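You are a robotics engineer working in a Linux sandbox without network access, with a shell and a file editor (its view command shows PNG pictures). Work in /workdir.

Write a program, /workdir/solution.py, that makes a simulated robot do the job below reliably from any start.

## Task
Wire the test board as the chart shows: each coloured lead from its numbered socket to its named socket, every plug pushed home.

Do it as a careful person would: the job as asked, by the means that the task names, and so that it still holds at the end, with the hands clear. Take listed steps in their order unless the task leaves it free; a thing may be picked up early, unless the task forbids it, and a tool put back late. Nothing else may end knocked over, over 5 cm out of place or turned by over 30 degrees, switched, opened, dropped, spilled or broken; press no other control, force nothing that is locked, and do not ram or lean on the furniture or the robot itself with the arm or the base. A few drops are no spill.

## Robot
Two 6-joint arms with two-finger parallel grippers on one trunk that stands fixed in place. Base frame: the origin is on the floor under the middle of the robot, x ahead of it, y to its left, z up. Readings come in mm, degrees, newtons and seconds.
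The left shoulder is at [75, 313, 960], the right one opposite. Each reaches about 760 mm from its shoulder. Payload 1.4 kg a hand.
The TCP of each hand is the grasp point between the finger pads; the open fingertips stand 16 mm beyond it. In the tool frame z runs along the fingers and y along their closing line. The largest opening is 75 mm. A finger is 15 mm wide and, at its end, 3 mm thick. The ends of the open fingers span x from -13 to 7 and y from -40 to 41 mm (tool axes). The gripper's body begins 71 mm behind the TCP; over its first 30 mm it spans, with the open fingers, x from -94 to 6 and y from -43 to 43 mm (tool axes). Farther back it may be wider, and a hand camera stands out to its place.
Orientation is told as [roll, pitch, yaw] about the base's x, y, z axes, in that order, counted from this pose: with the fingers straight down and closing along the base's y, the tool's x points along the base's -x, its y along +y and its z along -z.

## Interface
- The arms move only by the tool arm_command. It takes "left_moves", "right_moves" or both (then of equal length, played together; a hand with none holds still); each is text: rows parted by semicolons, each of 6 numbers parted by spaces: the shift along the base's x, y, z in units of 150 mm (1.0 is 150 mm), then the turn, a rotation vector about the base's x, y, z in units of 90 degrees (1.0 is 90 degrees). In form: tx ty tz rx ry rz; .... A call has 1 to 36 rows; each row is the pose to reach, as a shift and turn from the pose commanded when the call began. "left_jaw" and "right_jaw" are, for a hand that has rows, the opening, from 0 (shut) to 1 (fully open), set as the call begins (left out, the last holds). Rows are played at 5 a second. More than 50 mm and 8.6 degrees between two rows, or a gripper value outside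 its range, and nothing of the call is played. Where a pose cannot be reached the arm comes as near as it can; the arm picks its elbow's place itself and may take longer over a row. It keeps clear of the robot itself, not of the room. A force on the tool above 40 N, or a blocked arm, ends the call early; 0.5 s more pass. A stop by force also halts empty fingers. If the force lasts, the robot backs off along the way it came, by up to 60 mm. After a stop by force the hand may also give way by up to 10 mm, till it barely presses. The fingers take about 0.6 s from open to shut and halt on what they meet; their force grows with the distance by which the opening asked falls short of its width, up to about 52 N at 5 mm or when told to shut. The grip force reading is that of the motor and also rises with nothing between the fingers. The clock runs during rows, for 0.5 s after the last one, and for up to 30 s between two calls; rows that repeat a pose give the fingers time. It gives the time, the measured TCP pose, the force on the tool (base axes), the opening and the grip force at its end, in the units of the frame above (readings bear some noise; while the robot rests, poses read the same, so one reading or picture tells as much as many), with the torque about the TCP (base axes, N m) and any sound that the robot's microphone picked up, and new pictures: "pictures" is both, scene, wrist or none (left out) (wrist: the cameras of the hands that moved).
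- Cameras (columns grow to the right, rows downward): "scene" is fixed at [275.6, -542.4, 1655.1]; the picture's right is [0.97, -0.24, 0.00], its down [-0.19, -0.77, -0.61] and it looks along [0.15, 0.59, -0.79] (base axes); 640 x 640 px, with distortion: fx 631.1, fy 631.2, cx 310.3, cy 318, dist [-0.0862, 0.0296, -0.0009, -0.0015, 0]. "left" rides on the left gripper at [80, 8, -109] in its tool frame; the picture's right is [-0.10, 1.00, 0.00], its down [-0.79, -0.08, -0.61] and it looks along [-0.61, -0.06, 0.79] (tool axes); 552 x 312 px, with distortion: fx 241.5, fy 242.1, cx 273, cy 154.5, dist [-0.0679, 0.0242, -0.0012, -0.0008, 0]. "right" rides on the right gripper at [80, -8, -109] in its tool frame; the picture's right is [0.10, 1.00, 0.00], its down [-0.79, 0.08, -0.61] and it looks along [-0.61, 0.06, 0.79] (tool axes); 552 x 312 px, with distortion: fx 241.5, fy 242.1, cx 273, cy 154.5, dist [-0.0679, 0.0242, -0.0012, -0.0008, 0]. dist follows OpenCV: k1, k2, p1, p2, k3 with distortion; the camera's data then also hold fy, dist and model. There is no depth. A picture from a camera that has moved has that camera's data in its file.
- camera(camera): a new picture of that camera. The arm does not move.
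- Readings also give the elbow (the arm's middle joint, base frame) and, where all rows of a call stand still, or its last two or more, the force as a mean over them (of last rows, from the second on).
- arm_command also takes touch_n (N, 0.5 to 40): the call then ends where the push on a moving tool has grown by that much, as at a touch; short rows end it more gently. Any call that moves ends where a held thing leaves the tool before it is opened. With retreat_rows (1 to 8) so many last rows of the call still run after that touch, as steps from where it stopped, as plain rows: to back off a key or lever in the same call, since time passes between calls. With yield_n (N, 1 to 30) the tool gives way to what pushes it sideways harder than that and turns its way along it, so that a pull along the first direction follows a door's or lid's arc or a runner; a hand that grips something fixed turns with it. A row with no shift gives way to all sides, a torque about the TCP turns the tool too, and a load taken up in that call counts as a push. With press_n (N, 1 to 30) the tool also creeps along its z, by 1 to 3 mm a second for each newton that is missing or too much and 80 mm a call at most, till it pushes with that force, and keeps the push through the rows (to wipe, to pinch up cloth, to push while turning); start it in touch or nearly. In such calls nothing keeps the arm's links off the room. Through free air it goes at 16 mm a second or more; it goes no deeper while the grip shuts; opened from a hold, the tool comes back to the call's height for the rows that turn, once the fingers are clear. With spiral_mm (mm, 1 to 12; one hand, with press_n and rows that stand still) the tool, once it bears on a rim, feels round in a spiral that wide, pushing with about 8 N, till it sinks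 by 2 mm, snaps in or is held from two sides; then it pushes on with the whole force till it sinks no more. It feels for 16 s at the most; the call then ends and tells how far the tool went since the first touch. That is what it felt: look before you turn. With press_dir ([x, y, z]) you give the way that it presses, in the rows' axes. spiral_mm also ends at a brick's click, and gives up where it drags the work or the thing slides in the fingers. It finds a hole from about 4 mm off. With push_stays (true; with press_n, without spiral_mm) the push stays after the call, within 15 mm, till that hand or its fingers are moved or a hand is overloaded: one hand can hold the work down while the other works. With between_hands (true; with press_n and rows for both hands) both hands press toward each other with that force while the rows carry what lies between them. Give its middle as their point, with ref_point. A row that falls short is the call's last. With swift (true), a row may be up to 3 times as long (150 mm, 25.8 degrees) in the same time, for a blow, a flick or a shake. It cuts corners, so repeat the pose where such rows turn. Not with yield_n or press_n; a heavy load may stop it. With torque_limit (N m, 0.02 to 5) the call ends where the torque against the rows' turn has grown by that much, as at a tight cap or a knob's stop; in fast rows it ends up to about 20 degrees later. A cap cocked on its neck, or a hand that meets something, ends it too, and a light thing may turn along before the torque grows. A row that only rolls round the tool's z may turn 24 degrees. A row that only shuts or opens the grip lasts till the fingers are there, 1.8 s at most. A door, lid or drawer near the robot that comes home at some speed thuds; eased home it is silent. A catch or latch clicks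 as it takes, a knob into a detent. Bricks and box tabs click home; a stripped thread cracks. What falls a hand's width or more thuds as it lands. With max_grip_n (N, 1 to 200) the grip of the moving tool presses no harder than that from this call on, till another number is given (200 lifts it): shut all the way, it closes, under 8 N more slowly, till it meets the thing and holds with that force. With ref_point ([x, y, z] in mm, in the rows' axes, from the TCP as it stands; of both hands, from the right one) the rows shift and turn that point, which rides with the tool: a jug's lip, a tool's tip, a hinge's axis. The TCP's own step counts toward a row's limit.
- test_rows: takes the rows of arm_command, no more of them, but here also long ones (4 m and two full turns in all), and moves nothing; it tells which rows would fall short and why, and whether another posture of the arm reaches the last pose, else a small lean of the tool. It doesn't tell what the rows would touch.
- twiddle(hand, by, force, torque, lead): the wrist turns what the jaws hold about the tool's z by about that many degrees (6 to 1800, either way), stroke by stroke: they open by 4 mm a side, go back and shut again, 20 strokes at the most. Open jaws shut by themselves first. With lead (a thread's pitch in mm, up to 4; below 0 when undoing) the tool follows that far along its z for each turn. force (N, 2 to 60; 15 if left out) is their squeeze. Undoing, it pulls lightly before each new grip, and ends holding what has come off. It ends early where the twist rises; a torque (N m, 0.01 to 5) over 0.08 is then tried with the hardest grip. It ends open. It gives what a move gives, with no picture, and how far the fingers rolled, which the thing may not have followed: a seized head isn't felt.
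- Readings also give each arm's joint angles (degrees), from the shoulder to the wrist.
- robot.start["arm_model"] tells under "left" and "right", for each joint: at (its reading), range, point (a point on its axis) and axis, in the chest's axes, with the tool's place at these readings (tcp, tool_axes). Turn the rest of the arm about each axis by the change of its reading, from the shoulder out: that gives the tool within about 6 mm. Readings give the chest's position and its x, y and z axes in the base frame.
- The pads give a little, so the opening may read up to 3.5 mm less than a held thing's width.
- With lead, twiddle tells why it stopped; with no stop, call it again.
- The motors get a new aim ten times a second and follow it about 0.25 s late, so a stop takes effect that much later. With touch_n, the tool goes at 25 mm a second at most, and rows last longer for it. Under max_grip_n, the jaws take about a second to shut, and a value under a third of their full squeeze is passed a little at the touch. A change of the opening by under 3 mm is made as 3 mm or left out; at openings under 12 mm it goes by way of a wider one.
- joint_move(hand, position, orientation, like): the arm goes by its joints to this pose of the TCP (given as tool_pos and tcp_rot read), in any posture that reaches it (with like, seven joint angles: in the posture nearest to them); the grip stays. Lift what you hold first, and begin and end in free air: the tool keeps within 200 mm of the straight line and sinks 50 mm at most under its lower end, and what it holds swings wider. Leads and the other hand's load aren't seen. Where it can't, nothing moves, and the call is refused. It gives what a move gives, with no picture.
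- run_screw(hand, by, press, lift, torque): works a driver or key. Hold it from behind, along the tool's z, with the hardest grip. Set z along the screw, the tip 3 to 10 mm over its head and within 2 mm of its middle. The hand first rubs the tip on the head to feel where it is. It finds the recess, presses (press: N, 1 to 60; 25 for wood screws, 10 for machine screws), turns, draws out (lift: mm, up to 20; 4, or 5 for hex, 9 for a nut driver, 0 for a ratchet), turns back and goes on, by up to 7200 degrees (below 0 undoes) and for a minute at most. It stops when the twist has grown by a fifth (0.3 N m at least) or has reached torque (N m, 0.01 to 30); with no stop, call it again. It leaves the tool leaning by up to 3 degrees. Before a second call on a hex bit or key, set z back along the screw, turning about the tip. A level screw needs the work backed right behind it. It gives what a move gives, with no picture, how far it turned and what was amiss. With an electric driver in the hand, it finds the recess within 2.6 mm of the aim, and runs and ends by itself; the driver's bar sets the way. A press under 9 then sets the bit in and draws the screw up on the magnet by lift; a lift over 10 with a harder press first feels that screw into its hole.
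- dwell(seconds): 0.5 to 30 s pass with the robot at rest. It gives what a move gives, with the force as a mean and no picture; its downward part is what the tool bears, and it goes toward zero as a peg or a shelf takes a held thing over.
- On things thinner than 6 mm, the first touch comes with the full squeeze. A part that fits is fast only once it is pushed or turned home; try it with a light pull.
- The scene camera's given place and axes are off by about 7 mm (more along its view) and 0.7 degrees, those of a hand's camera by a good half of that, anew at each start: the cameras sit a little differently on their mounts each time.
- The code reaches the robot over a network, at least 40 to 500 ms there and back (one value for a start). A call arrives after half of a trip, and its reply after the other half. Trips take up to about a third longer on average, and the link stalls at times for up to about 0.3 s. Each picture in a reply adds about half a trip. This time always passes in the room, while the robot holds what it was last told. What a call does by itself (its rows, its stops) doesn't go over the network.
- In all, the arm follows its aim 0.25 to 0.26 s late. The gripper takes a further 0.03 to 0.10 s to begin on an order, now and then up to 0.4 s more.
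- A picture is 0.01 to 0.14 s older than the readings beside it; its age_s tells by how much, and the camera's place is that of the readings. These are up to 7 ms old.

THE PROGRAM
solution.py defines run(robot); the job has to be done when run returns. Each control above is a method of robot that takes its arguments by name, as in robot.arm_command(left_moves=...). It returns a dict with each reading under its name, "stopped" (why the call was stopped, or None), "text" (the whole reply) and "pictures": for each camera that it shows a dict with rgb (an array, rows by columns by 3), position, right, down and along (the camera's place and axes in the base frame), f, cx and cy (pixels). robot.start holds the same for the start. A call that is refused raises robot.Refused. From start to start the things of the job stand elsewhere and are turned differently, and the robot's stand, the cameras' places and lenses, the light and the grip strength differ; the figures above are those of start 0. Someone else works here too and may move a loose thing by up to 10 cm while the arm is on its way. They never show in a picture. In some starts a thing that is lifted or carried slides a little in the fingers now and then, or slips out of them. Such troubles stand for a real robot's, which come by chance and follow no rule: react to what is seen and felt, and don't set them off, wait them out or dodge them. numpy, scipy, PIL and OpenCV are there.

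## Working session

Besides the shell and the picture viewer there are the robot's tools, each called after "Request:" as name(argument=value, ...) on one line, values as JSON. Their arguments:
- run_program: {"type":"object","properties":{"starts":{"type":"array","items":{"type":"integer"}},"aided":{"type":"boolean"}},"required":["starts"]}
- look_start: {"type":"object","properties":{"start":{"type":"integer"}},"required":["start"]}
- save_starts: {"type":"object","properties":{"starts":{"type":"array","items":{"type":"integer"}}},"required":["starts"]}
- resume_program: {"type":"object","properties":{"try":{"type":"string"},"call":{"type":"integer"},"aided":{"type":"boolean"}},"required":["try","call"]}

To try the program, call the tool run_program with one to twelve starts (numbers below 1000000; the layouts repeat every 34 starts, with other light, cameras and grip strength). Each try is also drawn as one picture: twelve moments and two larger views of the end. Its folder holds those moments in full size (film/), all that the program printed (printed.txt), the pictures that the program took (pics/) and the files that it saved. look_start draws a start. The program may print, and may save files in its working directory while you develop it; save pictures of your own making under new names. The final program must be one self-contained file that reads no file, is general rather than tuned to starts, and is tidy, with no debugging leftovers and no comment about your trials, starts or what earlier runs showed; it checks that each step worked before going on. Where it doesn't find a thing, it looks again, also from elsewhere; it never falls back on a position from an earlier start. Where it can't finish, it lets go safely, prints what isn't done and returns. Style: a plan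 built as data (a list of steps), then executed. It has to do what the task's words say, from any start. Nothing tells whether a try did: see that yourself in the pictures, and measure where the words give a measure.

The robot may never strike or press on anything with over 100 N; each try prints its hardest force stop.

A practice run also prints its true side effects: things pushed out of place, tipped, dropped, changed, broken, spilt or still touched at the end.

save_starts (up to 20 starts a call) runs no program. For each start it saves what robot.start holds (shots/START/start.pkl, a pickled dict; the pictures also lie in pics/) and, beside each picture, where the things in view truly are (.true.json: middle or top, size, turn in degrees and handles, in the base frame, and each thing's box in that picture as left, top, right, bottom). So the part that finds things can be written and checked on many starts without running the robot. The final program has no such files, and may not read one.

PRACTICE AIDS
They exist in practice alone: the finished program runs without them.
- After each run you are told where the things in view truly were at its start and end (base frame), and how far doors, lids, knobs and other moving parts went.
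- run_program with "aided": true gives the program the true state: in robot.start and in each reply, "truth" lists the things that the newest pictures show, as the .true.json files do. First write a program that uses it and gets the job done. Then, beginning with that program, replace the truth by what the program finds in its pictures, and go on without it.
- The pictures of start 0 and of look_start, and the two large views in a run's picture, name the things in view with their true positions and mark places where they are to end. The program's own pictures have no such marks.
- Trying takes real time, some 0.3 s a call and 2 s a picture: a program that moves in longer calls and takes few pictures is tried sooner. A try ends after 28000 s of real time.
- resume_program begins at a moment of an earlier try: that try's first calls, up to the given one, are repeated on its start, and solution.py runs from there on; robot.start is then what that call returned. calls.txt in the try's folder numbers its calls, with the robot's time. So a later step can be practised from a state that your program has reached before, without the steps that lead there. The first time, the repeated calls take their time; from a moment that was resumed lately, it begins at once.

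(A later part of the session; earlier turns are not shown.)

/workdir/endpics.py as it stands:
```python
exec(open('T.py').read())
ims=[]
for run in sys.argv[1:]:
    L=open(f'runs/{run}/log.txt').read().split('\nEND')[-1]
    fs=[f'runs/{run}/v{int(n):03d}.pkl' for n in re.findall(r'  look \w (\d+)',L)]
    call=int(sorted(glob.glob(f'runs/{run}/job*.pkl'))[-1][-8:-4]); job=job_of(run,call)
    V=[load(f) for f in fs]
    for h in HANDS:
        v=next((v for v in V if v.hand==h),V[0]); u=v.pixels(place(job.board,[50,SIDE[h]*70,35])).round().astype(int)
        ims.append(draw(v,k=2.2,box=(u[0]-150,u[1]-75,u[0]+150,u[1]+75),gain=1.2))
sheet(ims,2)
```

Request:
run_program(starts=[3016,3017,3018,3020])

```text
start 3016: the program ran to its end; ended at 3282 s after 2062 calls; force stops 0; side effects: none; picture: runs/050_start3016/film.png
truly, at the start (base frame, mm): red lead middle [375.0, -194.0, 744.0]; red plug middle [352.0, -94.0, 747.0], turned 8.0 degrees; red plug middle [388.0, -98.0, 747.0], turned 2.0 degrees; green lead middle [420.0, 483.0, 743.0]; green plug middle [428.0, 383.0, 747.0], turned -163.0 degrees; green plug middle [468.0, 395.0, 747.0], turned -163.0 degrees; blue lead middle [568.0, -192.0, 743.0]; blue plug middle [522.0, -102.0, 747.0], turned 15.0 degrees; blue plug middle [563.0, -91.0, 747.0], turned 15.0 degrees; orange lead middle [262.0, 428.0, 743.0]; orange plug middle [251.0, 328.0, 747.0], turned -174.0 degrees; orange plug middle [293.0, 333.0, 747.0], turned -174.0 degrees; purple lead middle [529.0, 501.0, 743.0]; purple plug middle [544.0, 401.0, 747.0], turned -160.0 degrees; purple plug middle [583.0, 416.0, 747.0], turned -160.0 degrees; brown lead middle [468.0, -172.0, 743.0]
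truly, at the end (base frame, mm): red lead middle [464.0, 279.0, 820.0]; red plug middle [379.0, 307.0, 788.0], turned -91.0 degrees; red plug middle [473.0, 223.0, 788.0], turned -90.0 degrees; green lead middle [438.0, 240.0, 806.0]; green plug middle [474.0, 306.0, 788.0], turned 88.0 degrees; green plug middle [379.0, 265.0, 788.0], turned 91.0 degrees; blue lead middle [432.0, 160.0, 826.0]; blue plug middle [475.0, 181.0, 788.0], turned -90.0 degrees; blue plug middle [379.0, 223.0, 788.0], turned -91.0 degrees; orange lead middle [442.0, 185.0, 800.0]; orange plug middle [474.0, 264.0, 788.0], turned 90.0 degrees; orange plug middle [379.0, 181.0, 788.0], turned 91.0 degrees; purple lead middle [421.0, 79.0, 804.0]; purple plug middle [474.0, 98.0, 788.0], turned 90.0 degrees; purple plug middle [379.0, 139.0, 788.0], turned 91.0 degrees; brown lead middle [392.0, 24.0, 796.0]

start 3017: the program ran to its end; ended at 3924 s after 2500 calls; force stops 2, the hardest at 40 N; side effects: none; picture: runs/050_start3017/film.png
truly, at the start (base frame, mm): red lead middle [423.0, -343.0, 744.0]; red plug middle [446.0, -241.0, 747.0], turned -24.0 degrees; red plug middle [482.0, -266.0, 747.0], turned -20.0 degrees; green lead middle [528.0, 382.0, 745.0]; green plug middle [523.0, 284.0, 747.0], turned -170.0 degrees; green plug middle [564.0, 287.0, 747.0], turned -173.0 degrees; blue lead middle [621.0, -346.0, 743.0]; blue plug middle [608.0, -246.0, 747.0], turned -4.0 degrees; blue plug middle [650.0, -250.0, 747.0], turned -4.0 degrees; orange lead middle [375.0, 319.0, 743.0]; orange plug middle [344.0, 223.0, 747.0], turned 174.0 degrees; orange plug middle [386.0, 219.0, 747.0], turned 174.0 degrees; purple lead middle [737.0, 348.0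, 743.0]; purple plug middle [673.0, 270.0, 747.0], turned 153.0 degrees; purple plug middle [710.0, 250.0, 747.0], turned 153.0 degrees; brown lead middle [546.0, -340.0, 743.0]
truly, at the end (base frame, mm): red lead middle [505.0, 77.0, 812.0]; red plug middle [479.0, 157.0, 788.0], turned -90.0 degrees; red plug middle [574.0, 74.0, 788.0], turned -91.0 degrees; green lead middle [532.0, 99.0, 794.0]; green plug middle [478.0, 116.0, 788.0], turned 89.0 degrees; green plug middle [574.0, 157.0, 788.0], turned 89.0 degrees; blue lead middle [534.0, 5.0, 814.0]; blue plug middle [574.0, 31.0, 788.0], turned -89.0 degrees; blue plug middle [479.0, 73.0, 788.0], turned -91.0 degrees; orange lead middle [534.0, 43.0, 791.0]; orange plug middle [479.0, 32.0, 788.0], turned 90.0 degrees; orange plug middle [574.0, 115.0, 788.0], turned 88.0 degrees; purple lead middle [492.0, -23.0, 799.0]; purple plug middle [479.0, -11.0, 788.0], turned -90.0 degrees; purple plug middle [574.0, -53.0, 788.0], turned -90.0 degrees; brown lead middle [578.0, -62.0, 815.0]

start 3018: the program ran to its end; ended at 5317 s after 3413 calls; force stops 0; side effects: none; picture: runs/050_start3018/film.png
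truly, at the start (base frame, mm): red lead middle [291.0, -64.0, 743.0]; red plug middle [240.0, 25.0, 747.0], turned -9.0 degrees; red plug middle [282.0, 19.0, 747.0], turned -9.0 degrees; green lead middle [465.0, 502.0, 743.0]; green plug middle [440.0, 404.0, 747.0], turned 178.0 degrees; green plug middle [482.0, 402.0, 747.0], turned 178.0 degrees; blue lead middle [510.0, -226.0, 744.0]; blue plug middle [516.0, -122.0, 747.0], turned -8.0 degrees; blue plug middle [554.0, -139.0, 747.0], turned -15.0 degrees; orange lead middle [286.0, 508.0, 743.0]; orange plug middle [258.0, 412.0, 747.0], turned 176.0 degrees; orange plug middle [300.0, 408.0, 747.0], turned 176.0 degrees; purple lead middle [577.0, 479.0, 743.0]; purple plug middle [585.0, 378.0, 747.0], turned -163.0 degrees; purple plug middle [625.0, 390.0, 747.0], turned -163.0 degrees; brown lead middle [474.0, -208.0, 744.0]
truly, at the end (base frame, mm): red lead middle [422.0, 290.0, 816.0]; red plug middle [379.0, 307.0, 788.0], turned -90.0 degrees; red plug middle [474.0, 223.0, 788.0], turned -90.0 degrees; green lead middle [407.0, 255.0, 796.0]; green plug middle [379.0, 266.0, 788.0], turned 90.0 degrees; green plug middle [474.0, 307.0, 788.0], turned 88.0 degrees; blue lead middle [384.0, 225.0, 800.0]; blue plug middle [379.0, 223.0, 788.0], turned 90.0 degrees; blue plug middle [474.0, 181.0, 788.0], turned -90.0 degrees; orange lead middle [427.0, 198.0, 793.0]; orange plug middle [379.0, 181.0, 788.0], turned 89.0 degrees; orange plug middle [474.0, 266.0, 788.0], turned 90.0 degrees; purple lead middle [429.0, 75.0, 791.0]; purple plug middle [379.0, 138.0, 788.0], turned 89.0 degrees; purple plug middle [474.0, 97.0, 788.0], turned 90.0 degrees; brown lead middle [451.0, 59.0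, 800.0]

start 3020: the program ran to its end; ended at 2854 s after 1532 calls; force stops 0; side effects: none; picture: runs/050_start3020/film.png
truly, at the start (base frame, mm): red lead middle [415.0, -271.0, 743.0]; red plug middle [399.0, -167.0, 747.0], turned 4.0 degrees; red plug middle [435.0, -179.0, 747.0], turned 2.0 degrees; green lead middle [538.0, 446.0, 746.0]; green plug middle [477.0, 363.0, 747.0], turned 154.0 degrees; green plug middle [519.0, 349.0, 747.0], turned 154.0 degrees; blue lead middle [564.0, -256.0, 743.0]; blue plug middle [565.0, -155.0, 747.0], turned -12.0 degrees; blue plug middle [606.0, -164.0, 747.0], turned -12.0 degrees; orange lead middle [293.0, 482.0, 743.0]; orange plug middle [285.0, 382.0, 747.0], turned -173.0 degrees; orange plug middle [327.0, 387.0, 747.0], turned -173.0 degrees; purple lead middle [556.0, 434.0, 744.0]; purple plug middle [572.0, 335.0, 747.0], turned -160.0 degrees; purple plug middle [611.0, 349.0, 747.0], turned -161.0 degrees; brown lead middle [503.0, -232.0, 743.0]
truly, at the end (base frame, mm): red lead middle [448.0, 183.0, 814.0]; red plug middle [429.0, 257.0, 788.0], turned -91.0 degrees; red plug middle [524.0, 174.0, 788.0], turned -91.0 degrees; green lead middle [451.0, 216.0, 803.0]; green plug middle [429.0, 215.0, 788.0], turned 89.0 degrees; green plug middle [524.0, 258.0, 788.0], turned 89.0 degrees; blue lead middle [509.0, 195.0, 823.0]; blue plug middle [524.0, 131.0, 788.0], turned -89.0 degrees; blue plug middle [429.0, 173.0, 788.0], turned -91.0 degrees; orange lead middle [449.0, 155.0, 795.0]; orange plug middle [429.0, 132.0, 788.0], turned 90.0 degrees; orange plug middle [524.0, 216.0, 788.0], turned 89.0 degrees; purple lead middle [483.0, 27.0, 790.0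]; purple plug middle [428.0, 90.0, 788.0], turned 89.0 degrees; purple plug middle [524.0, 47.0, 788.0], turned 90.0 degrees; brown lead middle [444.0, -21.0, 793.0]
```

```bash
cd /workdir; for r in runs/050*; do echo == $r; grep -E '^(STEPFAIL|FAILED|END|heights_seen|inspect)|passed its limit' $r/log.txt | cut -c1-200; echo forced $(grep -c FORCED $r/log.txt) draw $(grep -c '^draw_out' $r/log.txt) brush $(grep -c '^brush' $r/log.txt) lower $(grep -c '^lower' $r/log.txt); grep -E "^KEEP (end|pick_up orange)" $r/log.txt | cut -c1-70; done; python3 ev_first.py 050 | cut -c1-1500
```

```text
== runs/050_start3016
STEPFAIL plug_in yellow a move was stopped ['plug_in', 'insert', 'g', 'push_home', 'move']
STEPFAIL give_to_helper yellow an arm was stopped on its way ['give_to_helper', 'hand_over', 'travel', 'travel']
STEPFAIL take_from_helper yellow the plug has slipped in the left hand ['take_from_helper', 'hand_over', 'check_grips']
STEPFAIL plug_in red a move was stopped ['plug_in', 'insert', 'g', 'push_home', 'move']
END [('re', 2), ('gr', 2), ('bl', 2), ('or', 2), ('pu', 2), ('br', 2), ('wh', 2), ('ye', 2)] t 3257.2
heights_seen 1.0s [[1.2], [0.0], [0.7], [0.0], [0.6], [0.2], [0.5], [-0.0], [0.5], [-0.1], [1.1], [0.6], [0.1], [-0.0], [0.4], [-0.4]]
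inspect 1.0s True [('red', 2), ('green', 2), ('blue', 2), ('orange', 2), ('purple', 2), ('brown', 2), ('white', 2), ('yellow', 2)] t 3276.1 09:55:39
forced 5 draw 7 brush 9 lower 51
KEEP pick_up orange left call 50 real 08:51:04 t 92.9 {}
KEEP end call 2047 real 09:55:31 t 3257.2 {}
== runs/050_start3017
STEPFAIL plug_in purple an arm was stopped on its way ['plug_in', 'carry', 'travel', 'travel']
STEPFAIL pick_up blue it lies farther off than it seemed ['pick_up', 'grip_lying']
STEPFAIL pick_up blue it lies farther off than it seemed ['pick_up', 'bring_nearer', 'grip_lying']
STEPFAIL pick_up blue a move was stopped ['pick_up', 'hoist', 'move']
STEPFAIL pick_up blue it lies farther off than it seemed ['pick_up', 'bring_nearer', 'grip_lying']
STEPFAIL pick_up blue it is not where it was seen ['pick_up', 'bring_nearer', 'grip_lying']
STEPFAIL pick_up blue it lies farther off than it seemed ['pick_up', 'bring_nearer', 'grip_lying']
STEPFAIL pick_up blue it lies farther off than it seemed ['pick_up', 'grip_lying']
  mv l t 2888.7 [280.3, 431.2, 1005.6] [0.1, -0.2, -0.1] err [0.3, 1.2, 5.6] F [0.26, 0.15, -0.54] w 33.8 stopped in row 1 (right hand): the force on the tool passed its limit at 40 N (the reading ['s
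  mv r t 2922.4 [574.1, -269.8, 771.9] [9.0, -31.7, 73.2] err [-20.8, 0.5, -34.4] F [-13.66, 1.41, -0.75] w 30.0 stopped in row 12 (right hand): the force on the tool passed its limit at 40 N (the rea
STEPFAIL pick_up blue an arm was stopped on its way ['pick_up', 'grip_lying', 'travel']
STEPFAIL take_from_helper blue the plug was not seen in the other hand ['take_from_helper', 'hand_over']
END [('re', 2), ('gr', 2), ('bl', 2), ('or', 2), ('pu', 2), ('br', 2), ('wh', 2), ('ye', 2)] t 3883.2
heights_seen 1.7s [[0.5], [0.3], [0.4], [-0.2], [0.9], [1.6, -0.4, -0.0], [0.2], [0.2], [1.1], [0.1], [0.9], [0.1], [0.6], [0.0], [0.1], [-0.3]]
inspect 1.7s True [('red', 2), ('green', 2), ('blue', 2), ('orange', 2), ('purple', 2), ('brown', 2), ('white', 2), ('yellow', 2)] t 3918.6 10:10:36
forced 4 draw 8 brush 12 lower 66
KEEP pick_up orange left call 57 real 08:51:03 t 101.8 {}
KEEP end call 2475 real 10:10:22 t 3883.2 {}
== runs/050_start3018
STEPFAIL plug_in blue its plug did not go home ['plug_in', 'insert']
STEPFAIL plug_in blue its plug did not go home ['plug_in', 'insert']
STEPFAIL plug_in blue a move was stopped ['plug_in', 'insert', 'g', 'push_home', 'move']
STEPFAIL plug_in blue its plug did not go home ['plug_in', 'insert']
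STEPFAIL take_from_helper blue no pose with room enough was found ['take_from_helper', 'hand_over', 'g', 'meeting', 'best']
END [('re', 2), ('gr', 2), ('bl', 2), ('or', 2), ('pu', 2), ('br', 2), ('wh', 2), ('ye', 2)] t 5285.9
heights_seen 1.3s [[0.6], [-0.1], [0.4], [0.5], [0.4], [-0.2], [0.7], [0.2], [0.4], [0.1], [0.6], [-0.1], [0.3], [0.2], [0.3], [0.2]]
inspect 1.3s True [('red', 2), ('green', 2), ('blue', 2), ('orange', 2), ('purple', 2), ('brown', 2), ('white', 2), ('yellow', 2)] t 5311.2 10:43:16
forced 5 draw 8 brush 34 lower 119
KEEP pick_up orange left call 50 real 08:51:05 t 96.7 {}
KEEP end call 3393 real 10:43:05 t 5285.9 {}
== runs/050_start3020
END [('re', 2), ('gr', 2), ('bl', 2), ('or', 2), ('pu', 2), ('br', 2), ('wh', 2), ('ye', 2)] t 2827.0
heights_seen 1.0s [[0.5], [-0.1], [0.5], [1.4], [0.4], [-0.7], [0.2], [-0.5], [0.3], [-0.1], [1.0], [0.1], [0.1], [0.1], [0.5], [1.2]]
inspect 1.0s True [('red', 2), ('green', 2), ('blue', 2), ('orange', 2), ('purple', 2), ('brown', 2), ('white', 2), ('yellow', 2)] t 2847.0 09:45:43
forced 4 draw 5 brush 6 lower 33
KEEP pick_up orange left call 52 real 08:51:11 t 112.8 {}
KEEP end call 1517 real 09:45:34 t 2827.0 {}
True left 30 [(1, 16), (2, 5), (3, 5), (4, 2), (6, 1), (18, 1)] first foot [2.5, 2.8, -3.3, -5.5, 3.9, 4.0, 5.6, 1.0, 3.1, -2.0] y -1.0 bears [-14.3 -10.1  -7.2  -5.   -2.4]
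True right 5 [(1, 2), (2, 1), (3, 1), (9, 1)] first foot [] y  bears [-18.8 -11.2  -9.   -4.7  -1.6]
False left 32 [(1, 9), (2, 9), (3, 2), (4, 3), (5, 2), (8, 1), (10, 1), (13, 1), (15, 1), (16, 1), (18, 1), (30, 1)] first foot [0.4, 4.1, 6.9, 3.9, 2.5, -2.5, 9.4, -3.4, 0.6, 12.1, -2.6, 5.1, 2.6, 7.3, 11.3, 13.7, 2.8, 8.4, 4.5, -2.2, 9.5] y -0.7 bears [-18.5 -11.4  -7.9  -5.1   1.2]
False right 5 [(1, 2), (3, 1), (5, 2)] first foot [2.8] y -4.6 bears [-13.9 -11.4  -9.3  -6.8  -3.6]
stand [-1.57, -0.82, -0.8, -0.72, -0.68, -0.48, -0.45, -0.45, -0.43, -0.32, -0.32, -0.21, -0.2, -0.19, -0.18, -0.17, -0.16, -0.16, -0.15, -0.14, -0.12, -0.11, -0.08, -0.07, -0.07, -0.06, -0.03, -0.02, -0.01, -0.01, 0.0, 0.0, 0.01, 0.01, 0.02, 0.05, 0.05, 0.06, 0.08, 0.09, 0.1, 0.1, 0.11, 0.12, 0.13, 0.13, 0.15, 0.18, 0.18, 0.19, 0.21, 0.23, 0.24, 0.25, 0.26, 0.26, 0.3, 0.3, 0.32, 0.34, 0.41, 0.42, 0.44, 0.46, 0.49, 0.51, 0.53, 0.53, 0.55, 0.55, 0.57, 0.64, 0.67, 0.72, 0.75, 0.75, 0.8, 0.81, 0.84, 0.87, 0.94, 0.99, 1.14, 1.47, 1.83, 2.17]
050_start3016 yellow False [([-1.5, 0.0], -5.3, [3.9, 2.3], '', ''), ([-5.7, -2.3], -6.5, [], 1, -0.48), ([-1.5, 0.0], -6.5, [-4.7, -0.3], '', ''), ([3.0, 0.3], -10.6, [], '', ''), ([-1.5, 0.0], -6.7, [-4.3, -0.2], '', ''), ([2.5, 0.2], -11.0, [], 1, ''), ([-1.5, 0.0], -8.6, [-2.6, -0.8], '', ''), ([0.9, 0.8], -8.6, [-1.5, 0.4], '', ''), ([3.1, 0.4], -10.0, [1.5, -0.6], 1, ''), ([1.4, 0.8], -9.6, [0.8, 0.7], '', ''), ([5.4, 0.2], -8.6, [3.1, 0.5], '', ''), ([-1.8, -0.6], -10.0, [-1.6, -1.2], 1, ''), ([-4.3, 0.9], -7.7, [], '', '')]
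050_start3016 red False [([-1.5, 0.0], -0.5, [2.5, -2.9], '', ''), ([-4.3, 2.9], -3.1, [], 1, -0.43), ([-1.5, 0.0], -6.0, [-4.5, -2.4], '', ''), ([2.7, 2.4], -5.3, [-1.4, 0.5], '', ''), ([4.9, 1.7], -5.1, [-1.0, -0.9], 1, ''), ([7.1, 2.6], -9.4, [2.6, -0.0], '', ''), ([1.5, 2.5], -5.6, [5.6, -0.4], '', ''), ([-3.4, 3.1], -3.0, [], '', '')]
050_start3016 white False [([-1.5, 0.0], -3.1, [9.4, -1.6], '', ''), ([-8.8, 1.6], -2.4, [], 1, 0.81), ([-1.5, 0.0], -2.4, [8.2, -2.9], '', ''), ([-8.8, 2.9], -2.9, [], '', 0.26)]
050_start3017 orange False [([-1.5, 0.0], -6.0, [-3.4, -3.5], '', ''), ([1.6, 3.5], -7.2, [0.2, 0.7], '', ''), ([-0.5, 3.2], -7.4, [-2.8, 0.7], 1, ''), ([4.8, 2.0], -7.9, [], '', ''), ([-1.5, 0.0], -5.5, [-3.3, -3.2], '', ''), ([1.5, 3.2], -6.2, [-0.7, 1.0], '', ''), ([3.8, 2.5], -11.0, [], '', ''), ([-1.5, 0.0], -5.5, [-3.8, -2.5], '', ''), ([2.1, 2.5], -6.9, [-1.7, 1.3], '', ''), ([4.2, 1.1], -9.3, [], '', 0.94)]
050_start3017 yellow False [([-1.5, 0.0], -13.4, [], 1, ''), ([-1.5, 0.0], -10.8, [-2.7, 0.8], '', ''), ([0.9, -0.8], -13.9, [], 1, 0.01), ([-1.5, 0.0], -9.6, [-4.1, 0.6], '', ''), ([2.3, -0.6], -12.0, [], '', -0.2)]
050_start3017 red True [([-1.5, 0.0], -10.8, [-5.5, 1.9], '', ''), ([3.8, -1.9], -11.5, [], 1, -0.16), ([-1.5, 0.0], -12.2, [-5.2, -0.2], '', ''), ([3.5, 0.2], -14.3, [], '', 0.02)]
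050_start3017 red False [([-1.5, 0.0], 1.2, [12.1, -0.9], '', ''), ([-8.8, 0.9], -0.0, [7.1, -0.3], '', ''), ([-13.0, 1.3], -1.2, [4.3, 0.9], 1, ''), ([-13.0, 1.1], -1.9, [-0.6, 0.3], '', ''), ([-13.0, 0.8], -2.6, [-0.9, -1.4], '', ''), ([-13.0, 2.2], -1.9, [-1.3, 0.4], 1, ''), ([-13.0, 1.8], -3.1, [0.1, 0.3], '', ''), ([-13.0, 2.5], -3.1, [0.9, 1.3], '', ''), ([-13.0, 2.0], -1.7, [-0.4, 0.4], 1, ''), ([-13.0, 2.1], -2.4, [-2.2, 1.3], '', ''), ([-13.0, 1.4], -2.9, [], '', ''), ([-1.5, 0.0], -7.7, [-2.5, 1.2], '', ''), ([0.7, -1.2], -10.8, [], '', ''), ([-1.5, 0.0], -9.1, [-1.9, 0.2], '', ''), ([0.7, -0.2], -13.1, [], '', 0.55)]
050_start3017 blue False [([-1.5, 0.0], -5.5, [-2.6, -2.5], '', ''), ([0.9, 2.5], -7.9, [], 1, -0.07), ([-1.5, 0.0], -5.3, [-3.4, -2.4], '', ''), ([1.7, 2.4], -8.4, [], '', -0.16)]
050_start3017 white True [([-1.5, 0.0], -3.8, [], '', ''), ([-1.5, 0.0], -3.8, [], '', ''), ([-1.5, 0.0], -1.6, [], '', ''), ([-1.5, 0.0], -2.2, [], '', ''), ([-1.5, 0.0], -7.4, [2.8, -4.4], '', ''), ([-4.6, 4.4], -9.0, [], 1, 0.3), ([-1.5, 0.0], -5.0, [], '', ''), ([-1.5, 0.0], -5.0, [1.4, -6.0], '', ''), ([-3.1, 6.0], -9.0, [], '', 0.18)]
050_start3017 white False [([-1.5, 0.0], -3.6, [2.8, -4.6], '', ''), ([-4.6, 4.6], -5.3, [], 1, ''), ([-1.5, 0.0], -8.9, [4.1, 0.7], '', ''), ([-5.8, -0.7], -5.8, [-3.1, -4.1], '', ''), ([-2.8, 3.0], -7.7, [], '', -0.21)]
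050_start3018 blue False [([-1.5, 0.0], -4.1, [7.3, 2.2], '', ''), ([-8.8, -2.2], -7.7, [7.2, 2.5], '', ''), ([-13.0, -4.0], -3.9, [-7.9, -5.0], 1, ''), ([-6.2, -0.5], -8.8, [7.2, 3.3], '', ''), ([-13.0, -3.3], -5.0, [-9.3, -4.1], '', ''), ([-6.4, -0.6], -8.4, [6.9, 3.3], 1, ''), ([-13.0, -3.5], -5.3, [-9.3, -4.5], '', ''), ([-7.1, -0.6], -10.1, [6.5, 3.4], '', ''), ([-13.0, -3.1], -6.3, [-9.5, -4.4], 1, ''), ([-6.2, -0.0], -10.6, [6.8, 2.8], '', ''), ([-13.0, -2.5], -6.8, [-9.2, -4.3], '', ''), ([-7.2, 0.7], -10.9, [5.7, 3.9], 1, ''), ([-13.0, -2.8], -6.5, [-8.6, -4.4], '', ''), ([-7.6, 0.7], -10.6, [5.9, 3.6], '', ''), ([-13.0, -2.0], -14.6, [5.5, 4.3], 1, ''), ([-13.0, -5.4], -7.0, [-6.6, -7.3], '', ''), ([-8.8, 0.9], -11.3, [6.3, 4.5], '', ''), ([-13.0, -2.9], -13.5, [2.2, -0.0], 1, '')]
050_start3018 blue False [([-1.5, 0.0], -7.7, [11.3, -1.7], '', ''), ([-8.8, 1.7], -8.7, [6.9, 1.7], '', ''), ([-13.0, 0.2], -11.6, [7.5, 2.0], 1, ''), ([-13.0, -0.9], -14.3, [9.6, -14.2], '', ''), ([-13.0, 10.9], -11.2, [2.9, 9.7], '', ''), ([-13.0, 0.8], -12.9, [7.8, 2.9], 1, ''), ([-13.0, -0.9], -14.0, [], 1, -1.57), ([-1.5, 0.0], -10.8, [12.5, -2.3], '', ''), ([-8.8, 2.3], -11.8, [6.7, 1.3], '', ''), ([-13.0, 1.2], -14.0, [6.2, 1.7], 1, ''), ([-13.0, -0.1], -14.8, [7.1, -0.9], '', ''), ([-13.0, 0.9], -14.1, [5.2, -2.0], '', ''), ([-13.0, 2.9], -12.9, [3.9, -1.0], 1, ''), ([-13.0, 2.3], -13.0, [], 1, 2.17), ([-1.5, 0.0], -8.2, [7.8, -3.7], '', ''), ([-8.8, 3.7], -11.6, [3.6, 0.7], '', ''), ([-12.1, 2.7], -13.3, [3.8, 0.7], 1, ''), ([-13.0, 2.4], -13.9, [4.5, -0.6], '', ''), ([-13.0, 2.8], -13.2, [3.2, 0.1], '', ''), ([-13.0, 3.1], -13.0, [2.8, 0.2], 1, ''), ([-13.0, 3.1], -13.7, [], '', ''), ([-1.5, 0.0], -11.3, [13.6, -3.7], '', ''), ([-8.8, 3.7], -9.9, [4.1, 0.6], '', ''), ([-10.9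, 3.0], -10.4, [2.6, 0.3], 1, ''), ([-13.0, 2.6], -11.3, [2.7, -0.3], '', ''), ([-13.0, 3.0], -12.3, [3.8, -0.3], '', ''), ([-13.0, 3.7], -11.6, [2.6, 0.4], 1, ''), ([-13.0, 3.7], -11.8, [3.2, 0.5], '', ''), ([-13.0, 3.7], -11.6, [2.5, 0.5], '', ''), ([-13.0, 3.3], -11.4, [2.5, 0.3], 1, '')]
050_start3018 blue False [([-1.5, 0.0], -11.8, [13.7, -5.9], '', ''), ([-8.8, 5.9], -11.6, [6.1, 0.1], '', ''), ([-12.1, 5.5], -12.1, [5.4, -0.7], 1, ''), ([-13.0, 6.2], -13.0, [4.5, 0.5], '', ''), ([-13.0, 6.9], -12.8, [4.2, 0.6], '', ''), ([-13.0, 7.0], -13.3, [4.0, 0.9], 1, ''), ([-13.0, 6.1], -13.7, [4.3, 0.3], '', ''), ([-13.0, 6.0], -14.7, [4.9, -0.0], '', ''), ([-13.0, 6.1], -14.5, [4.9, 1.1], 1, ''), ([-13.0, 5.9], -14.9, [5.1, -0.2], '', ''), ([-13.0, 6.5], -14.7, [4.7, 1.2], '', ''), ([-13.0, 6.2], -15.9, [6.6, 0.7], 1, ''), ([-13.0, 6.3], -14.2, [6.0, -0.1], '', ''), ([-13.0, 6.8], -14.7, [7.1, 0.6], '', ''), ([-13.0, 7.2], -15.9, [8.5, 0.7], 1, ''), ([-13.0, 7.3], -18.5, [], '', '')]
050_start3018 blue True [([-1.5, 0.0], -10.8, [5.6, -13.6], '', ''), ([-7.4, 7.0], -10.1, [0.4, -9.4], '', ''), ([-8.1, 11.7], -11.3, [0.4, -6.8], 1, ''), ([-8.6, 13.0], -11.3, [-0.0, -5.3], '', ''), ([-9.8, 13.0], -11.3, [-1.3, -5.2], '', ''), ([-9.4, 13.0], -11.3, [-1.0, -4.8], 1, ''), ([-9.6, 13.0], -10.1, [-1.7, -2.6], '', ''), ([-7.7, 13.0], -12.0, [-0.8, -1.4], '', ''), ([-9.0, 13.0], -12.0, [-1.3, -1.4], 1, ''), ([-12.6, 13.0], -10.1, [-3.0, -2.1], '', ''), ([-5.4, 13.0], -11.3, [3.8, -2.3], '', ''), ([-10.9, 13.0], -12.0, [-2.0, -1.6], 1, ''), ([-13.0, 13.0], -11.5, [-3.0, -1.8], '', ''), ([-4.2, 13.0], -10.3, [4.6, -1.9], '', ''), ([-13.0, 13.0], -9.6, [-3.2, -1.5], 1, ''), ([-13.0, 13.0], -10.6, [-2.8, -1.6], '', ''), ([-13.0, 13.0], -11.1, [-2.5, -1.6], '', ''), ([-13.0, 13.0], -11.1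, [-3.3, -1.8], 1, '')]
050_start3018 blue True [([-1.5, 0.0], -3.6, [1.0, 1.7], '', ''), ([-3.5, -1.7], -5.0, [], 1, 0.67), ([-1.5, 0.0], -3.4, [2.4, 0.7], '', ''), ([-4.2, -0.7], -6.3, [], '', 0.3)]
050_start3018 blue False [([-1.5, 0.0], -4.6, [2.8, 2.2], '', ''), ([-4.6, -2.2], -10.4, [10.2, -4.7], '', ''), ([-13.0, 2.0], -6.6, [-5.3, 2.3], 1, ''), ([-7.5, -0.3], -3.4, [-4.9, 2.6], '', ''), ([-2.9, -3.0], -7.0, [], '', -0.12)]
050_start3018 white False [([-1.5, 0.0], -2.4, [8.4, 3.0], '', ''), ([-8.8, -3.0], -4.3, [], 1, 0.8), ([-1.5, 0.0], -4.8, [4.9, 0.9], '', ''), ([-6.7, -0.9], -6.5, [], '', 0.72)]
050_start3020 white True [([-1.5, 0.0], -4.1, [], 1, 1.47), ([-1.5, 0.0], -5.5, [0.9, -2.6], '', ''), ([-3.1, 2.6], -5.7, [-2.2, -0.6], '', ''), ([0.7, 3.3], -7.6, [], 1, 1.83), ([-1.5, 0.0], -6.0, [-1.7, -3.3], '', ''), ([-0.1, 3.3], -9.3, [], '', 0.42)]
050_start3020 white False [([-1.5, 0.0], -11.1, [9.5, -10.5], '', ''), ([-8.8, 7.0], -11.3, [4.1, -5.5], '', ''), ([-11.8, 10.8], -9.6, [-3.4, 2.3], 1, ''), ([-8.6, 8.5], -7.7, [-1.9, 1.7], '', ''), ([-6.6, 7.0], -14.1, [], '', 0.01)]
```

```bash
cd /workdir && python3 endpics.py 050_start3016 050_start3017 050_start3018 050_start3020
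```

```text
(no output)
```

```bash
cd /workdir && f=runs/050_start3016/log.txt; n=$(grep -n 'STEPFAIL plug_in yellow' $f | head -1 | cut -d: -f1); a=$(grep -n 'KEEP plug_in yellow' $f | sed -n 2p | cut -d: -f1); sed -n "$a,${n}p" $f | grep -E "^held_plug|^draw_out|^brush|^lower|^push_home|FORCED|^standing|stopped" | cut -c1-135 | head -60; sed -n "$((n-7)),${n}p" $f | cut -c1-230; echo; n=$(grep -n 'STEPFAIL plug_in red' $f | head -1 | cut -d: -f1);  sed -n "$((n-6)),${n}p" $f | cut -c1-230; a=$(grep -n 'KEEP plug_in red' $f | sed -n 2p | cut -d: -f1); sed -n "$a,${n}p" $f | grep -E "^held_plug|^draw_out|^brush|FORCED" | cut -c1-135
```

```text
held_plug 0.0s 31.91 [7.6, 1.0, 28.9] slant 32.83 lean 3.23 centre [375.0, 15.4, 841.4]
lower 0.1s at [-1.5, 0.0, 0.0] bears -5.3
push_home 0.0s False 1.37 None
held_plug 0.0s 30.77 [7.4, 0.9, 28.9] slant 31.96 lean 1.62 centre [374.6, 15.5, 800.0]
lower 0.1s at [-5.7, -2.3, 0.0] bears -6.5
push_home 0.0s True 11.41 12.0
held_plug 0.0s 25.73 [7.6, 0.7, 29.0] slant 33.58 lean 1.07 centre [369.2, 13.5, 789.8]
standing 0.1s -0.48
FORCED redo
draw_out 0.0s
brush 0.1s
held_plug 0.0s 30.73 [8.9, 0.1, 30.9] slant 37.25 lean 4.38 centre [376.3, 14.3, 837.6]
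lower 0.1s at [-1.5, 0.0, 0.0] bears -6.5
push_home 0.0s False 1.08 None
held_plug 0.0s 35.06 [8.9, 0.1, 31.0] slant 38.29 lean 1.61 centre [372.4, 13.8, 797.4]
lower 0.1s at [3.0, 0.3, 0.0] bears -10.6
push_home 0.1s False 15.18 None
held_plug 0.0s 36.05 [8.5, 0.1, 31.2] slant 41.22 lean 3.69 centre [377.8, 15.9, 840.1]
lower 0.1s at [-1.5, 0.0, 0.0] bears -6.7
push_home 0.0s False 1.5 None
held_plug 0.0s 35.5 [8.5, 0.0, 31.2] slant 42.1 lean 0.65 centre [373.1, 13.5, 797.6]
lower 0.1s at [2.5, 0.2, 0.0] bears -11.0
push_home 0.1s True 17.88 23.1
draw_out 0.0s
brush 0.1s
held_plug 0.0s 33.0 [9.3, -0.0, 30.6] slant 45.41 lean 3.98 centre [375.2, 14.7, 838.8]
lower 0.1s at [-1.5, 0.0, 0.0] bears -8.6
push_home 0.0s False 2.95 None
held_plug 0.0s 32.79 [9.4, -0.4, 30.4] slant 45.73 lean 1.14 centre [375.4, 13.3, 797.4]
lower 0.1s at [0.9, 0.8, 0.0] bears -8.6
push_home 0.0s False 2.1 None
held_plug 0.0s 31.14 [9.4, -0.4, 30.4] slant 45.82 lean 0.76 centre [376.8, 14.5, 797.3]
lower 0.1s at [3.1, 0.4, 0.0] bears -10.0
push_home 0.0s False 2.93 None
held_plug 0.0s 32.4 [9.5, -0.5, 30.5] slant 45.92 lean 1.35 centre [379.9, 13.6, 797.0]
brush 0.1s
held_plug 0.0s 41.16 [10.1, -0.2, 29.7] slant 46.2 lean 1.07 centre [374.8, 12.7, 840.4]
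lower 0.1s at [1.4, 0.8, 0.0] bears -9.6
push_home 0.0s False 2.32 None
held_plug 0.0s 36.82 [10.2, -0.6, 29.6] slant 46.69 lean 1.65 centre [378.2, 14.9, 797.5]
lower 0.1s at [5.4, 0.2, 0.0] bears -8.6
push_home 0.0s False 2.61 None
held_plug 0.0s 38.36 [10.2, -0.6, 29.6] slant 46.41 lean 1.56 centre [380.6, 15.0, 797.3]
lower 0.1s at [-1.8, -0.6, 0.0] bears -10.0
push_home 0.0s False 3.3 None
held_plug 0.0s 31.41 [10.2, -0.5, 29.6] slant 46.24 lean 1.73 centre [375.3, 12.9, 797.6]
brush 0.1s
held_plug 0.0s 47.88 [10.6, -0.2, 29.1] slant 46.58 lean 1.49 centre [375.1, 13.2, 840.7]
lower 0.1s at [-4.3, 0.9, 0.0] bears -7.7
STEPFAIL plug_in yellow a move was stopped ['plug_in', 'insert', 'g', 'push_home', 'move']
  mv l t 1698.7 [348.8, 20.7, 803.4] [0.9, -45.8, -1.1] err [22.0, -12.4, 21.8] F [-4.24, 0.1, 19.66] w 14.9  
  mv l t 1700.5 [349.7, 20.2, 803.5] [1.5, -45.7, -1.8] err [22.9, -12.9, 21.8] F [-3.2, 1.4, 16.6] w 14.9  
  mv l t 1701.7 [349.7, 21.0, 802.5] [1.3, -45.6, -1.6] err [29.4, -16.7, 26.3] F [-5.0, 1.35, 23.14] w 14.9  
  mv l t 1703.5 [350.1, 20.7, 802.6] [1.5, -45.8, -2.0] err [29.8, -17.0, 26.4] F [-4.1, 1.1, 20.6] w 14.9  
  mv l t 1704.7 [348.6, 22.8, 800.3] [1.8, -45.4, -1.9] err [34.8, -19.6, 29.3] F [-2.59, 0.13, 23.13] w 14.9  
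  mv l t 1706.4 [348.2, 22.9, 799.3] [1.9, -45.1, -2.6] err [34.4, -19.5, 28.3] F [-3.0, 1.4, 22.6] w 14.9  
  mv l t 1707.2 [348.2, 22.9, 799.3] [1.9, -45.1, -2.5] err [40.3, -23.7, 33.1] F [-2.6, 1.6, 23.3] w 14.9  ["left hand out of reach, approached as far as the arm can: row 1 (row 1: the arm would meet the robot's body; short by 9.
STEPFAIL plug_in yellow a move was stopped ['plug_in', 'insert', 'g', 'push_home', 'move']

lower 0.0s at [-3.4, 3.1, 0.0] bears -3.0
  look l 273 
  mv l t 2543.8 [355.6, 309.3, 811.3] [0.4, -48.6, -0.8] err [19.4, -1.8, 14.3] F [-3.7, 0.73, 10.85] w 14.9  
  mv l t 2545.0 [332.1, 308.1, 793.3] [0.0, -42.4, -0.5] err [6.2, -2.6, 3.7] F [-1.97, 0.81, 8.69] w 14.9  
  mv l t 2546.2 [328.7, 307.8, 790.9] [0.2, -41.7, -0.7] err [9.9, -2.6, 7.0] F [-0.79, 0.81, 5.16] w 14.9  
  mv l t 2547.0 [328.6, 308.8, 790.0] [0.1, -41.8, -0.4] err [17.2, -1.3, 11.7] F [-3.1, -0.9, 12.9] w 14.9  ["left hand out of reach, approached as far as the arm can: row 1 (row 1: the arm would meet the robot's body; short by 4
STEPFAIL plug_in red a move was stopped ['plug_in', 'insert', 'g', 'push_home', 'move']
held_plug 0.0s 30.76 [8.5, 1.4, 27.4] slant 33.87 lean 2.04 centre [373.4, 306.6, 838.5]
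held_plug 0.0s 32.85 [8.3, 1.0, 27.6] slant 33.21 lean 1.25 centre [371.3, 307.3, 800.1]
held_plug 0.0s 19.81 [8.6, 1.0, 27.8] slant 34.08 lean 0.84 centre [366.6, 309.6, 788.9]
FORCED redo
draw_out 0.0s
brush 0.1s
held_plug 0.1s 31.0 [10.9, 0.0, 29.2] slant 40.59 lean 6.05 centre [374.8, 305.2, 836.5]
held_plug 0.0s 31.13 [10.9, -0.2, 29.1] slant 42.17 lean 0.7 centre [374.3, 307.1, 795.6]
held_plug 0.0s 28.08 [11.1, -0.0, 29.3] slant 41.11 lean 0.36 centre [377.2, 310.5, 795.3]
held_plug 0.0s 32.07 [11.1, -0.1, 29.2] slant 41.14 lean 0.5 centre [378.7, 308.9, 795.3]
brush 0.1s
held_plug 0.1s 41.12 [11.1, -0.2, 28.4] slant 48.21 lean 6.79 centre [376.4, 306.7, 840.5]
held_plug 0.0s 45.66 [11.4, -0.2, 28.6] slant 48.79 lean 1.41 centre [386.0, 310.1, 794.9]
held_plug 0.0s 45.18 [11.3, -0.2, 28.5] slant 49.12 lean 0.85 centre [380.2, 309.2, 797.7]
```

```bash
cd /workdir && ./S 050_start3018 400 | grep -E "^blue"; f=runs/050_start3018/log.txt; a=$(grep -n 'KEEP plug_in blue' $f | sed -n 2p | cut -d: -f1); b=$(grep -n 'KEEP pick_up white' $f | head -1 | cut -d: -f1); sed -n "$a,${b}p" $f | grep -E "^KEEP|^STEPFAIL|^held_plug|  look|^brush|^draw" | awk '/look/{n=$3;next} /^held/{printf "%s:s%d,z%s,sl%d ",n,$3,$6,$8;next} /^brush/{printf "B ";next} /^draw/{printf "D ";next} {print "\n" substr($0,1,70)}' | cut -c1-1100
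```

```text
blue(l): pick@1009 take@1029 catc@1044 plug@1060 take@1101 plug@1120!insert<its plug did n> give@1436 take@1454 plug@1473!insert<its plug did n> give@2098 take@2116 plug@2135!push_home.move<a move was sto> pull@2466 catc@2485 plug@2502!insert<its plug did n> pick@2848 take@2915!best<no pose with r> take@2919 catc@2943 plug@2970 take@3058 plug@3083

KEEP plug_in blue left call 1120 real 09:26:11 t 1840.7 {'left': 'neck
212:s33,z29.2],sl33 213:s24,z29.4],sl32 214:s25,z29.4],sl31 215:s38,z29.8],sl32 B 216:s44,z30.8],sl36 217:s28,z30.9],sl35 218:s34,z30.9],sl36 219:s31,z31.0],sl35 B 220:s42,z31.4],sl36 221:s37,z31.5],sl37 222:s30,z31.5],sl36 223:s33,z31.5],sl37 B 224:s44,z31.9],sl39 225:s33,z31.8],sl39 226:s37,z31.8],sl40 227:s29,z31.8],sl39 B 228:s42,z31.7],sl41 229:s38,z31.5],sl41 230:s30,z31.5],sl40 231:s34,z31.6],sl41 B 232:s44,z31.4],sl42 233:s37,z31.3],sl42 234:s36,z31.3],sl42 235:s31,z31.2],sl43 B 
STEPFAIL plug_in blue its plug did not go home ['plug_in', 'insert']

KEEP give_to_helper blue left call 1436 real 09:37:02 t 2289.5 {'left'
236:s43,z30.8],sl43 237:s39,z31.0],sl45 
KEEP take_from_helper blue left call 1454 real 09:38:02 t 2327.9 {'rig
240:s38,z10.5],sl99 241:s33,z10.5],sl98 244:s44,z28.2],sl36 
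KEEP plug_in blue left call 1473 real 09:38:39 t 2363.3 {'left': 'neck
245:s35,z28.1],sl35 246:s36,z28.4],sl35 247:s33,z28.2],sl35 248:s32,z28.0],sl34 B 249:s39,z29.3],sl35 250:s39,z29.3],sl34 251:s30,z29.4],sl36 252:s29,z29.4],sl35 B 253:s40,z29.9],sl38 255:s19,z28.5],sl38 D B 256:s42,z28.7],sl38 257:s37,z28.5],sl38 258:s34,z28.7],sl38 259:s36,z28.6],sl38 B 260:s47,z28.6],sl39 261:s35,z28.6],sl38 262:s35,z28.5],sl38 263:s36,z28.6],sl38 B 264:s41,z28.7],sl40 266:s25,z28.6],sl40 D B 267:s43,z28.2],sl42 268:s31,z28.1],sl42 269:s32,z28.0],sl41 270:s29,z28.1],sl41 B 271:s47,z27.8],sl42 272:s31,z27.8],sl41 273:s31,z27.7],sl41 274:s30,z27.8],sl41 B 275:s49,z27.7],sl42 277:s44,z27.3],sl43 278:s30,z27.3],sl43 279:s29,z27.1],sl43 280:s29,z27.2],sl43 B 281:s45,z26.9],sl44 282:s28,z26.8],sl44 283:s30,z26.9],sl44 284:s30,z27.0],sl44 B 285:s45,z27.0],sl44 286:s31,z26.8],sl43 287:s31,z26.9],sl44 288:s27,z26.7],sl43 B 
STEPFAIL plug_in blue its plug did not go home ['plug_in', 'insert']

KEEP give_to_helper blue left call 2098 real 10:01:00 t 3233.9 {'left'
289:s46,z26.8],sl44 290:s37,z27.4],sl50 
KEEP take_from_helper blue left call 2116 real 10:01:53 t 3269.2 {'rig
293:s24,z10.1],sl94 294:s36,z10.1],sl94 297:s20,z26.4],sl33 297:s55,z35.4],sl32 
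KEEP plug_in blue left call 2135 real 10:02:27 t 3307.8 {'left': 'neck
298:s43,z36.1],sl33 299:s39,z36.2],sl33 300:s35,z36.3],sl34 301:s37,z36.4],sl34 B 302:s49,z36.5],sl35 303:s38,z36.5],sl35 304:s37,z36.6],sl34 305:s33,z36.5],sl35 B 306:s46,z36.8],sl36 307:s37,z36.7],sl36 308:s41,z36.7],sl36 309:s37,z37.0],sl36 B 310:s50,z36.8],sl38 311:s37,z36.7],sl38 312:s42,z36.8],sl38 313:s38,z37.3],sl39 B 314:s48,z35.7],sl37 315:s40,z36.2],sl38 316:s38,z36.6],sl38 317:s32,z37.0],sl38 B 318:s47,z37.3],sl39 
STEPFAIL plug_in blue a move was stopped ['plug_in', 'insert', 'g', 'p

KEEP pull_out blue left call 2466 real 10:11:02 t 3769.7 {}
D 
KEEP catch blue left call 2485 real 10:11:43 t 3805.6 {'left': 'neck'}
327:s19,z10.6],sl111 327:s25,z15.2],sl113 
KEEP plug_in blue left call 2502 real 10:12:30 t 3841.7 {'left': 'neck
328:s43,z26.5],sl25 329:s28,z26.6],sl25 330:s30,z26.6],sl26 331:s29,z26.6],sl26 B 332:s42,z26.7],sl25 333:s33,z26.8],sl27 334:s37,z26.7],sl26 335:s34,z26.8],sl27 B 336:s45,z26.9],sl26 337:s34,z26.8],sl26 338:s35,z27.0],sl27 339:s36,z26.8],sl26 B 340:s44,z26.9],sl26 341:s36,z27.0],sl26 342:s38,z26.8],sl26 343:s35,z26.9],sl26 B 344:s44,z27.0],sl26 345:s35,z27.0],sl27 346:s36,z26.8],sl26 347:s36,z27.0],sl27 B 348:s44,z27.1],sl27 349:s37,z27.0],sl27 350:s36,z26.9],sl27 351:s34,z27.0],sl27 B 
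STEPFAIL plug_in blue its plug did not go home ['plug_in', 'insert']

KEEP pick_up blue left call 2848 real 10:24:08 t 4348.3 {}

KEEP take_from_helper blue left call 2915 real 10:27:18 t 4502.5 {'rig
367:s38,z17.6],sl-42 
STEPFAIL take_from_helper blue no pose with room enough was found ['ta

KEEP take_from_helper blue left call 2919 real 10:27:31 t 4511.9 {'rig
368:s47,z18.2],sl-51 369:s44,z18.7],sl-52 374:s29,z28.2],sl26 
KEEP catch blue left call 2943 real 10:28:11 t 4551.0 {'left': 'neck'}
382:s36,z9.4],sl99 
KEEP plug_in blue left call 2970 real 10:29:21 t 4608.5 {'left': 'neck
383:s32,z29.1],sl28 384:s19,z29.4],sl30 386:s22,z29.1],sl28 D B 387:s37,z29.4],sl31 388:s32,z29.4],sl30 390:s25,z29.7],sl32 
KEEP take_from_helper blue left call 3058 real 10:31:18 t 4730.4 {'rig
391:s41,z10.3],sl97 392:s39,z10.4],sl97 397:s37,z24.2],sl35 
KEEP plug_in blue left call 3083 real 10:32:20 t 4788.1 {'left': 'neck
398:s26,z24.9],sl36 399:s23,z25.0],sl36 400:s23,z25.0],sl36 401:s22,z25.0],sl35 B 402:s27,z25.2],sl35 403:s16,z25.3],sl34 405:s11,z25.1],sl34 
KEEP pick_up white left call 3169 real 10:35:34 t 4910.3 {}
```

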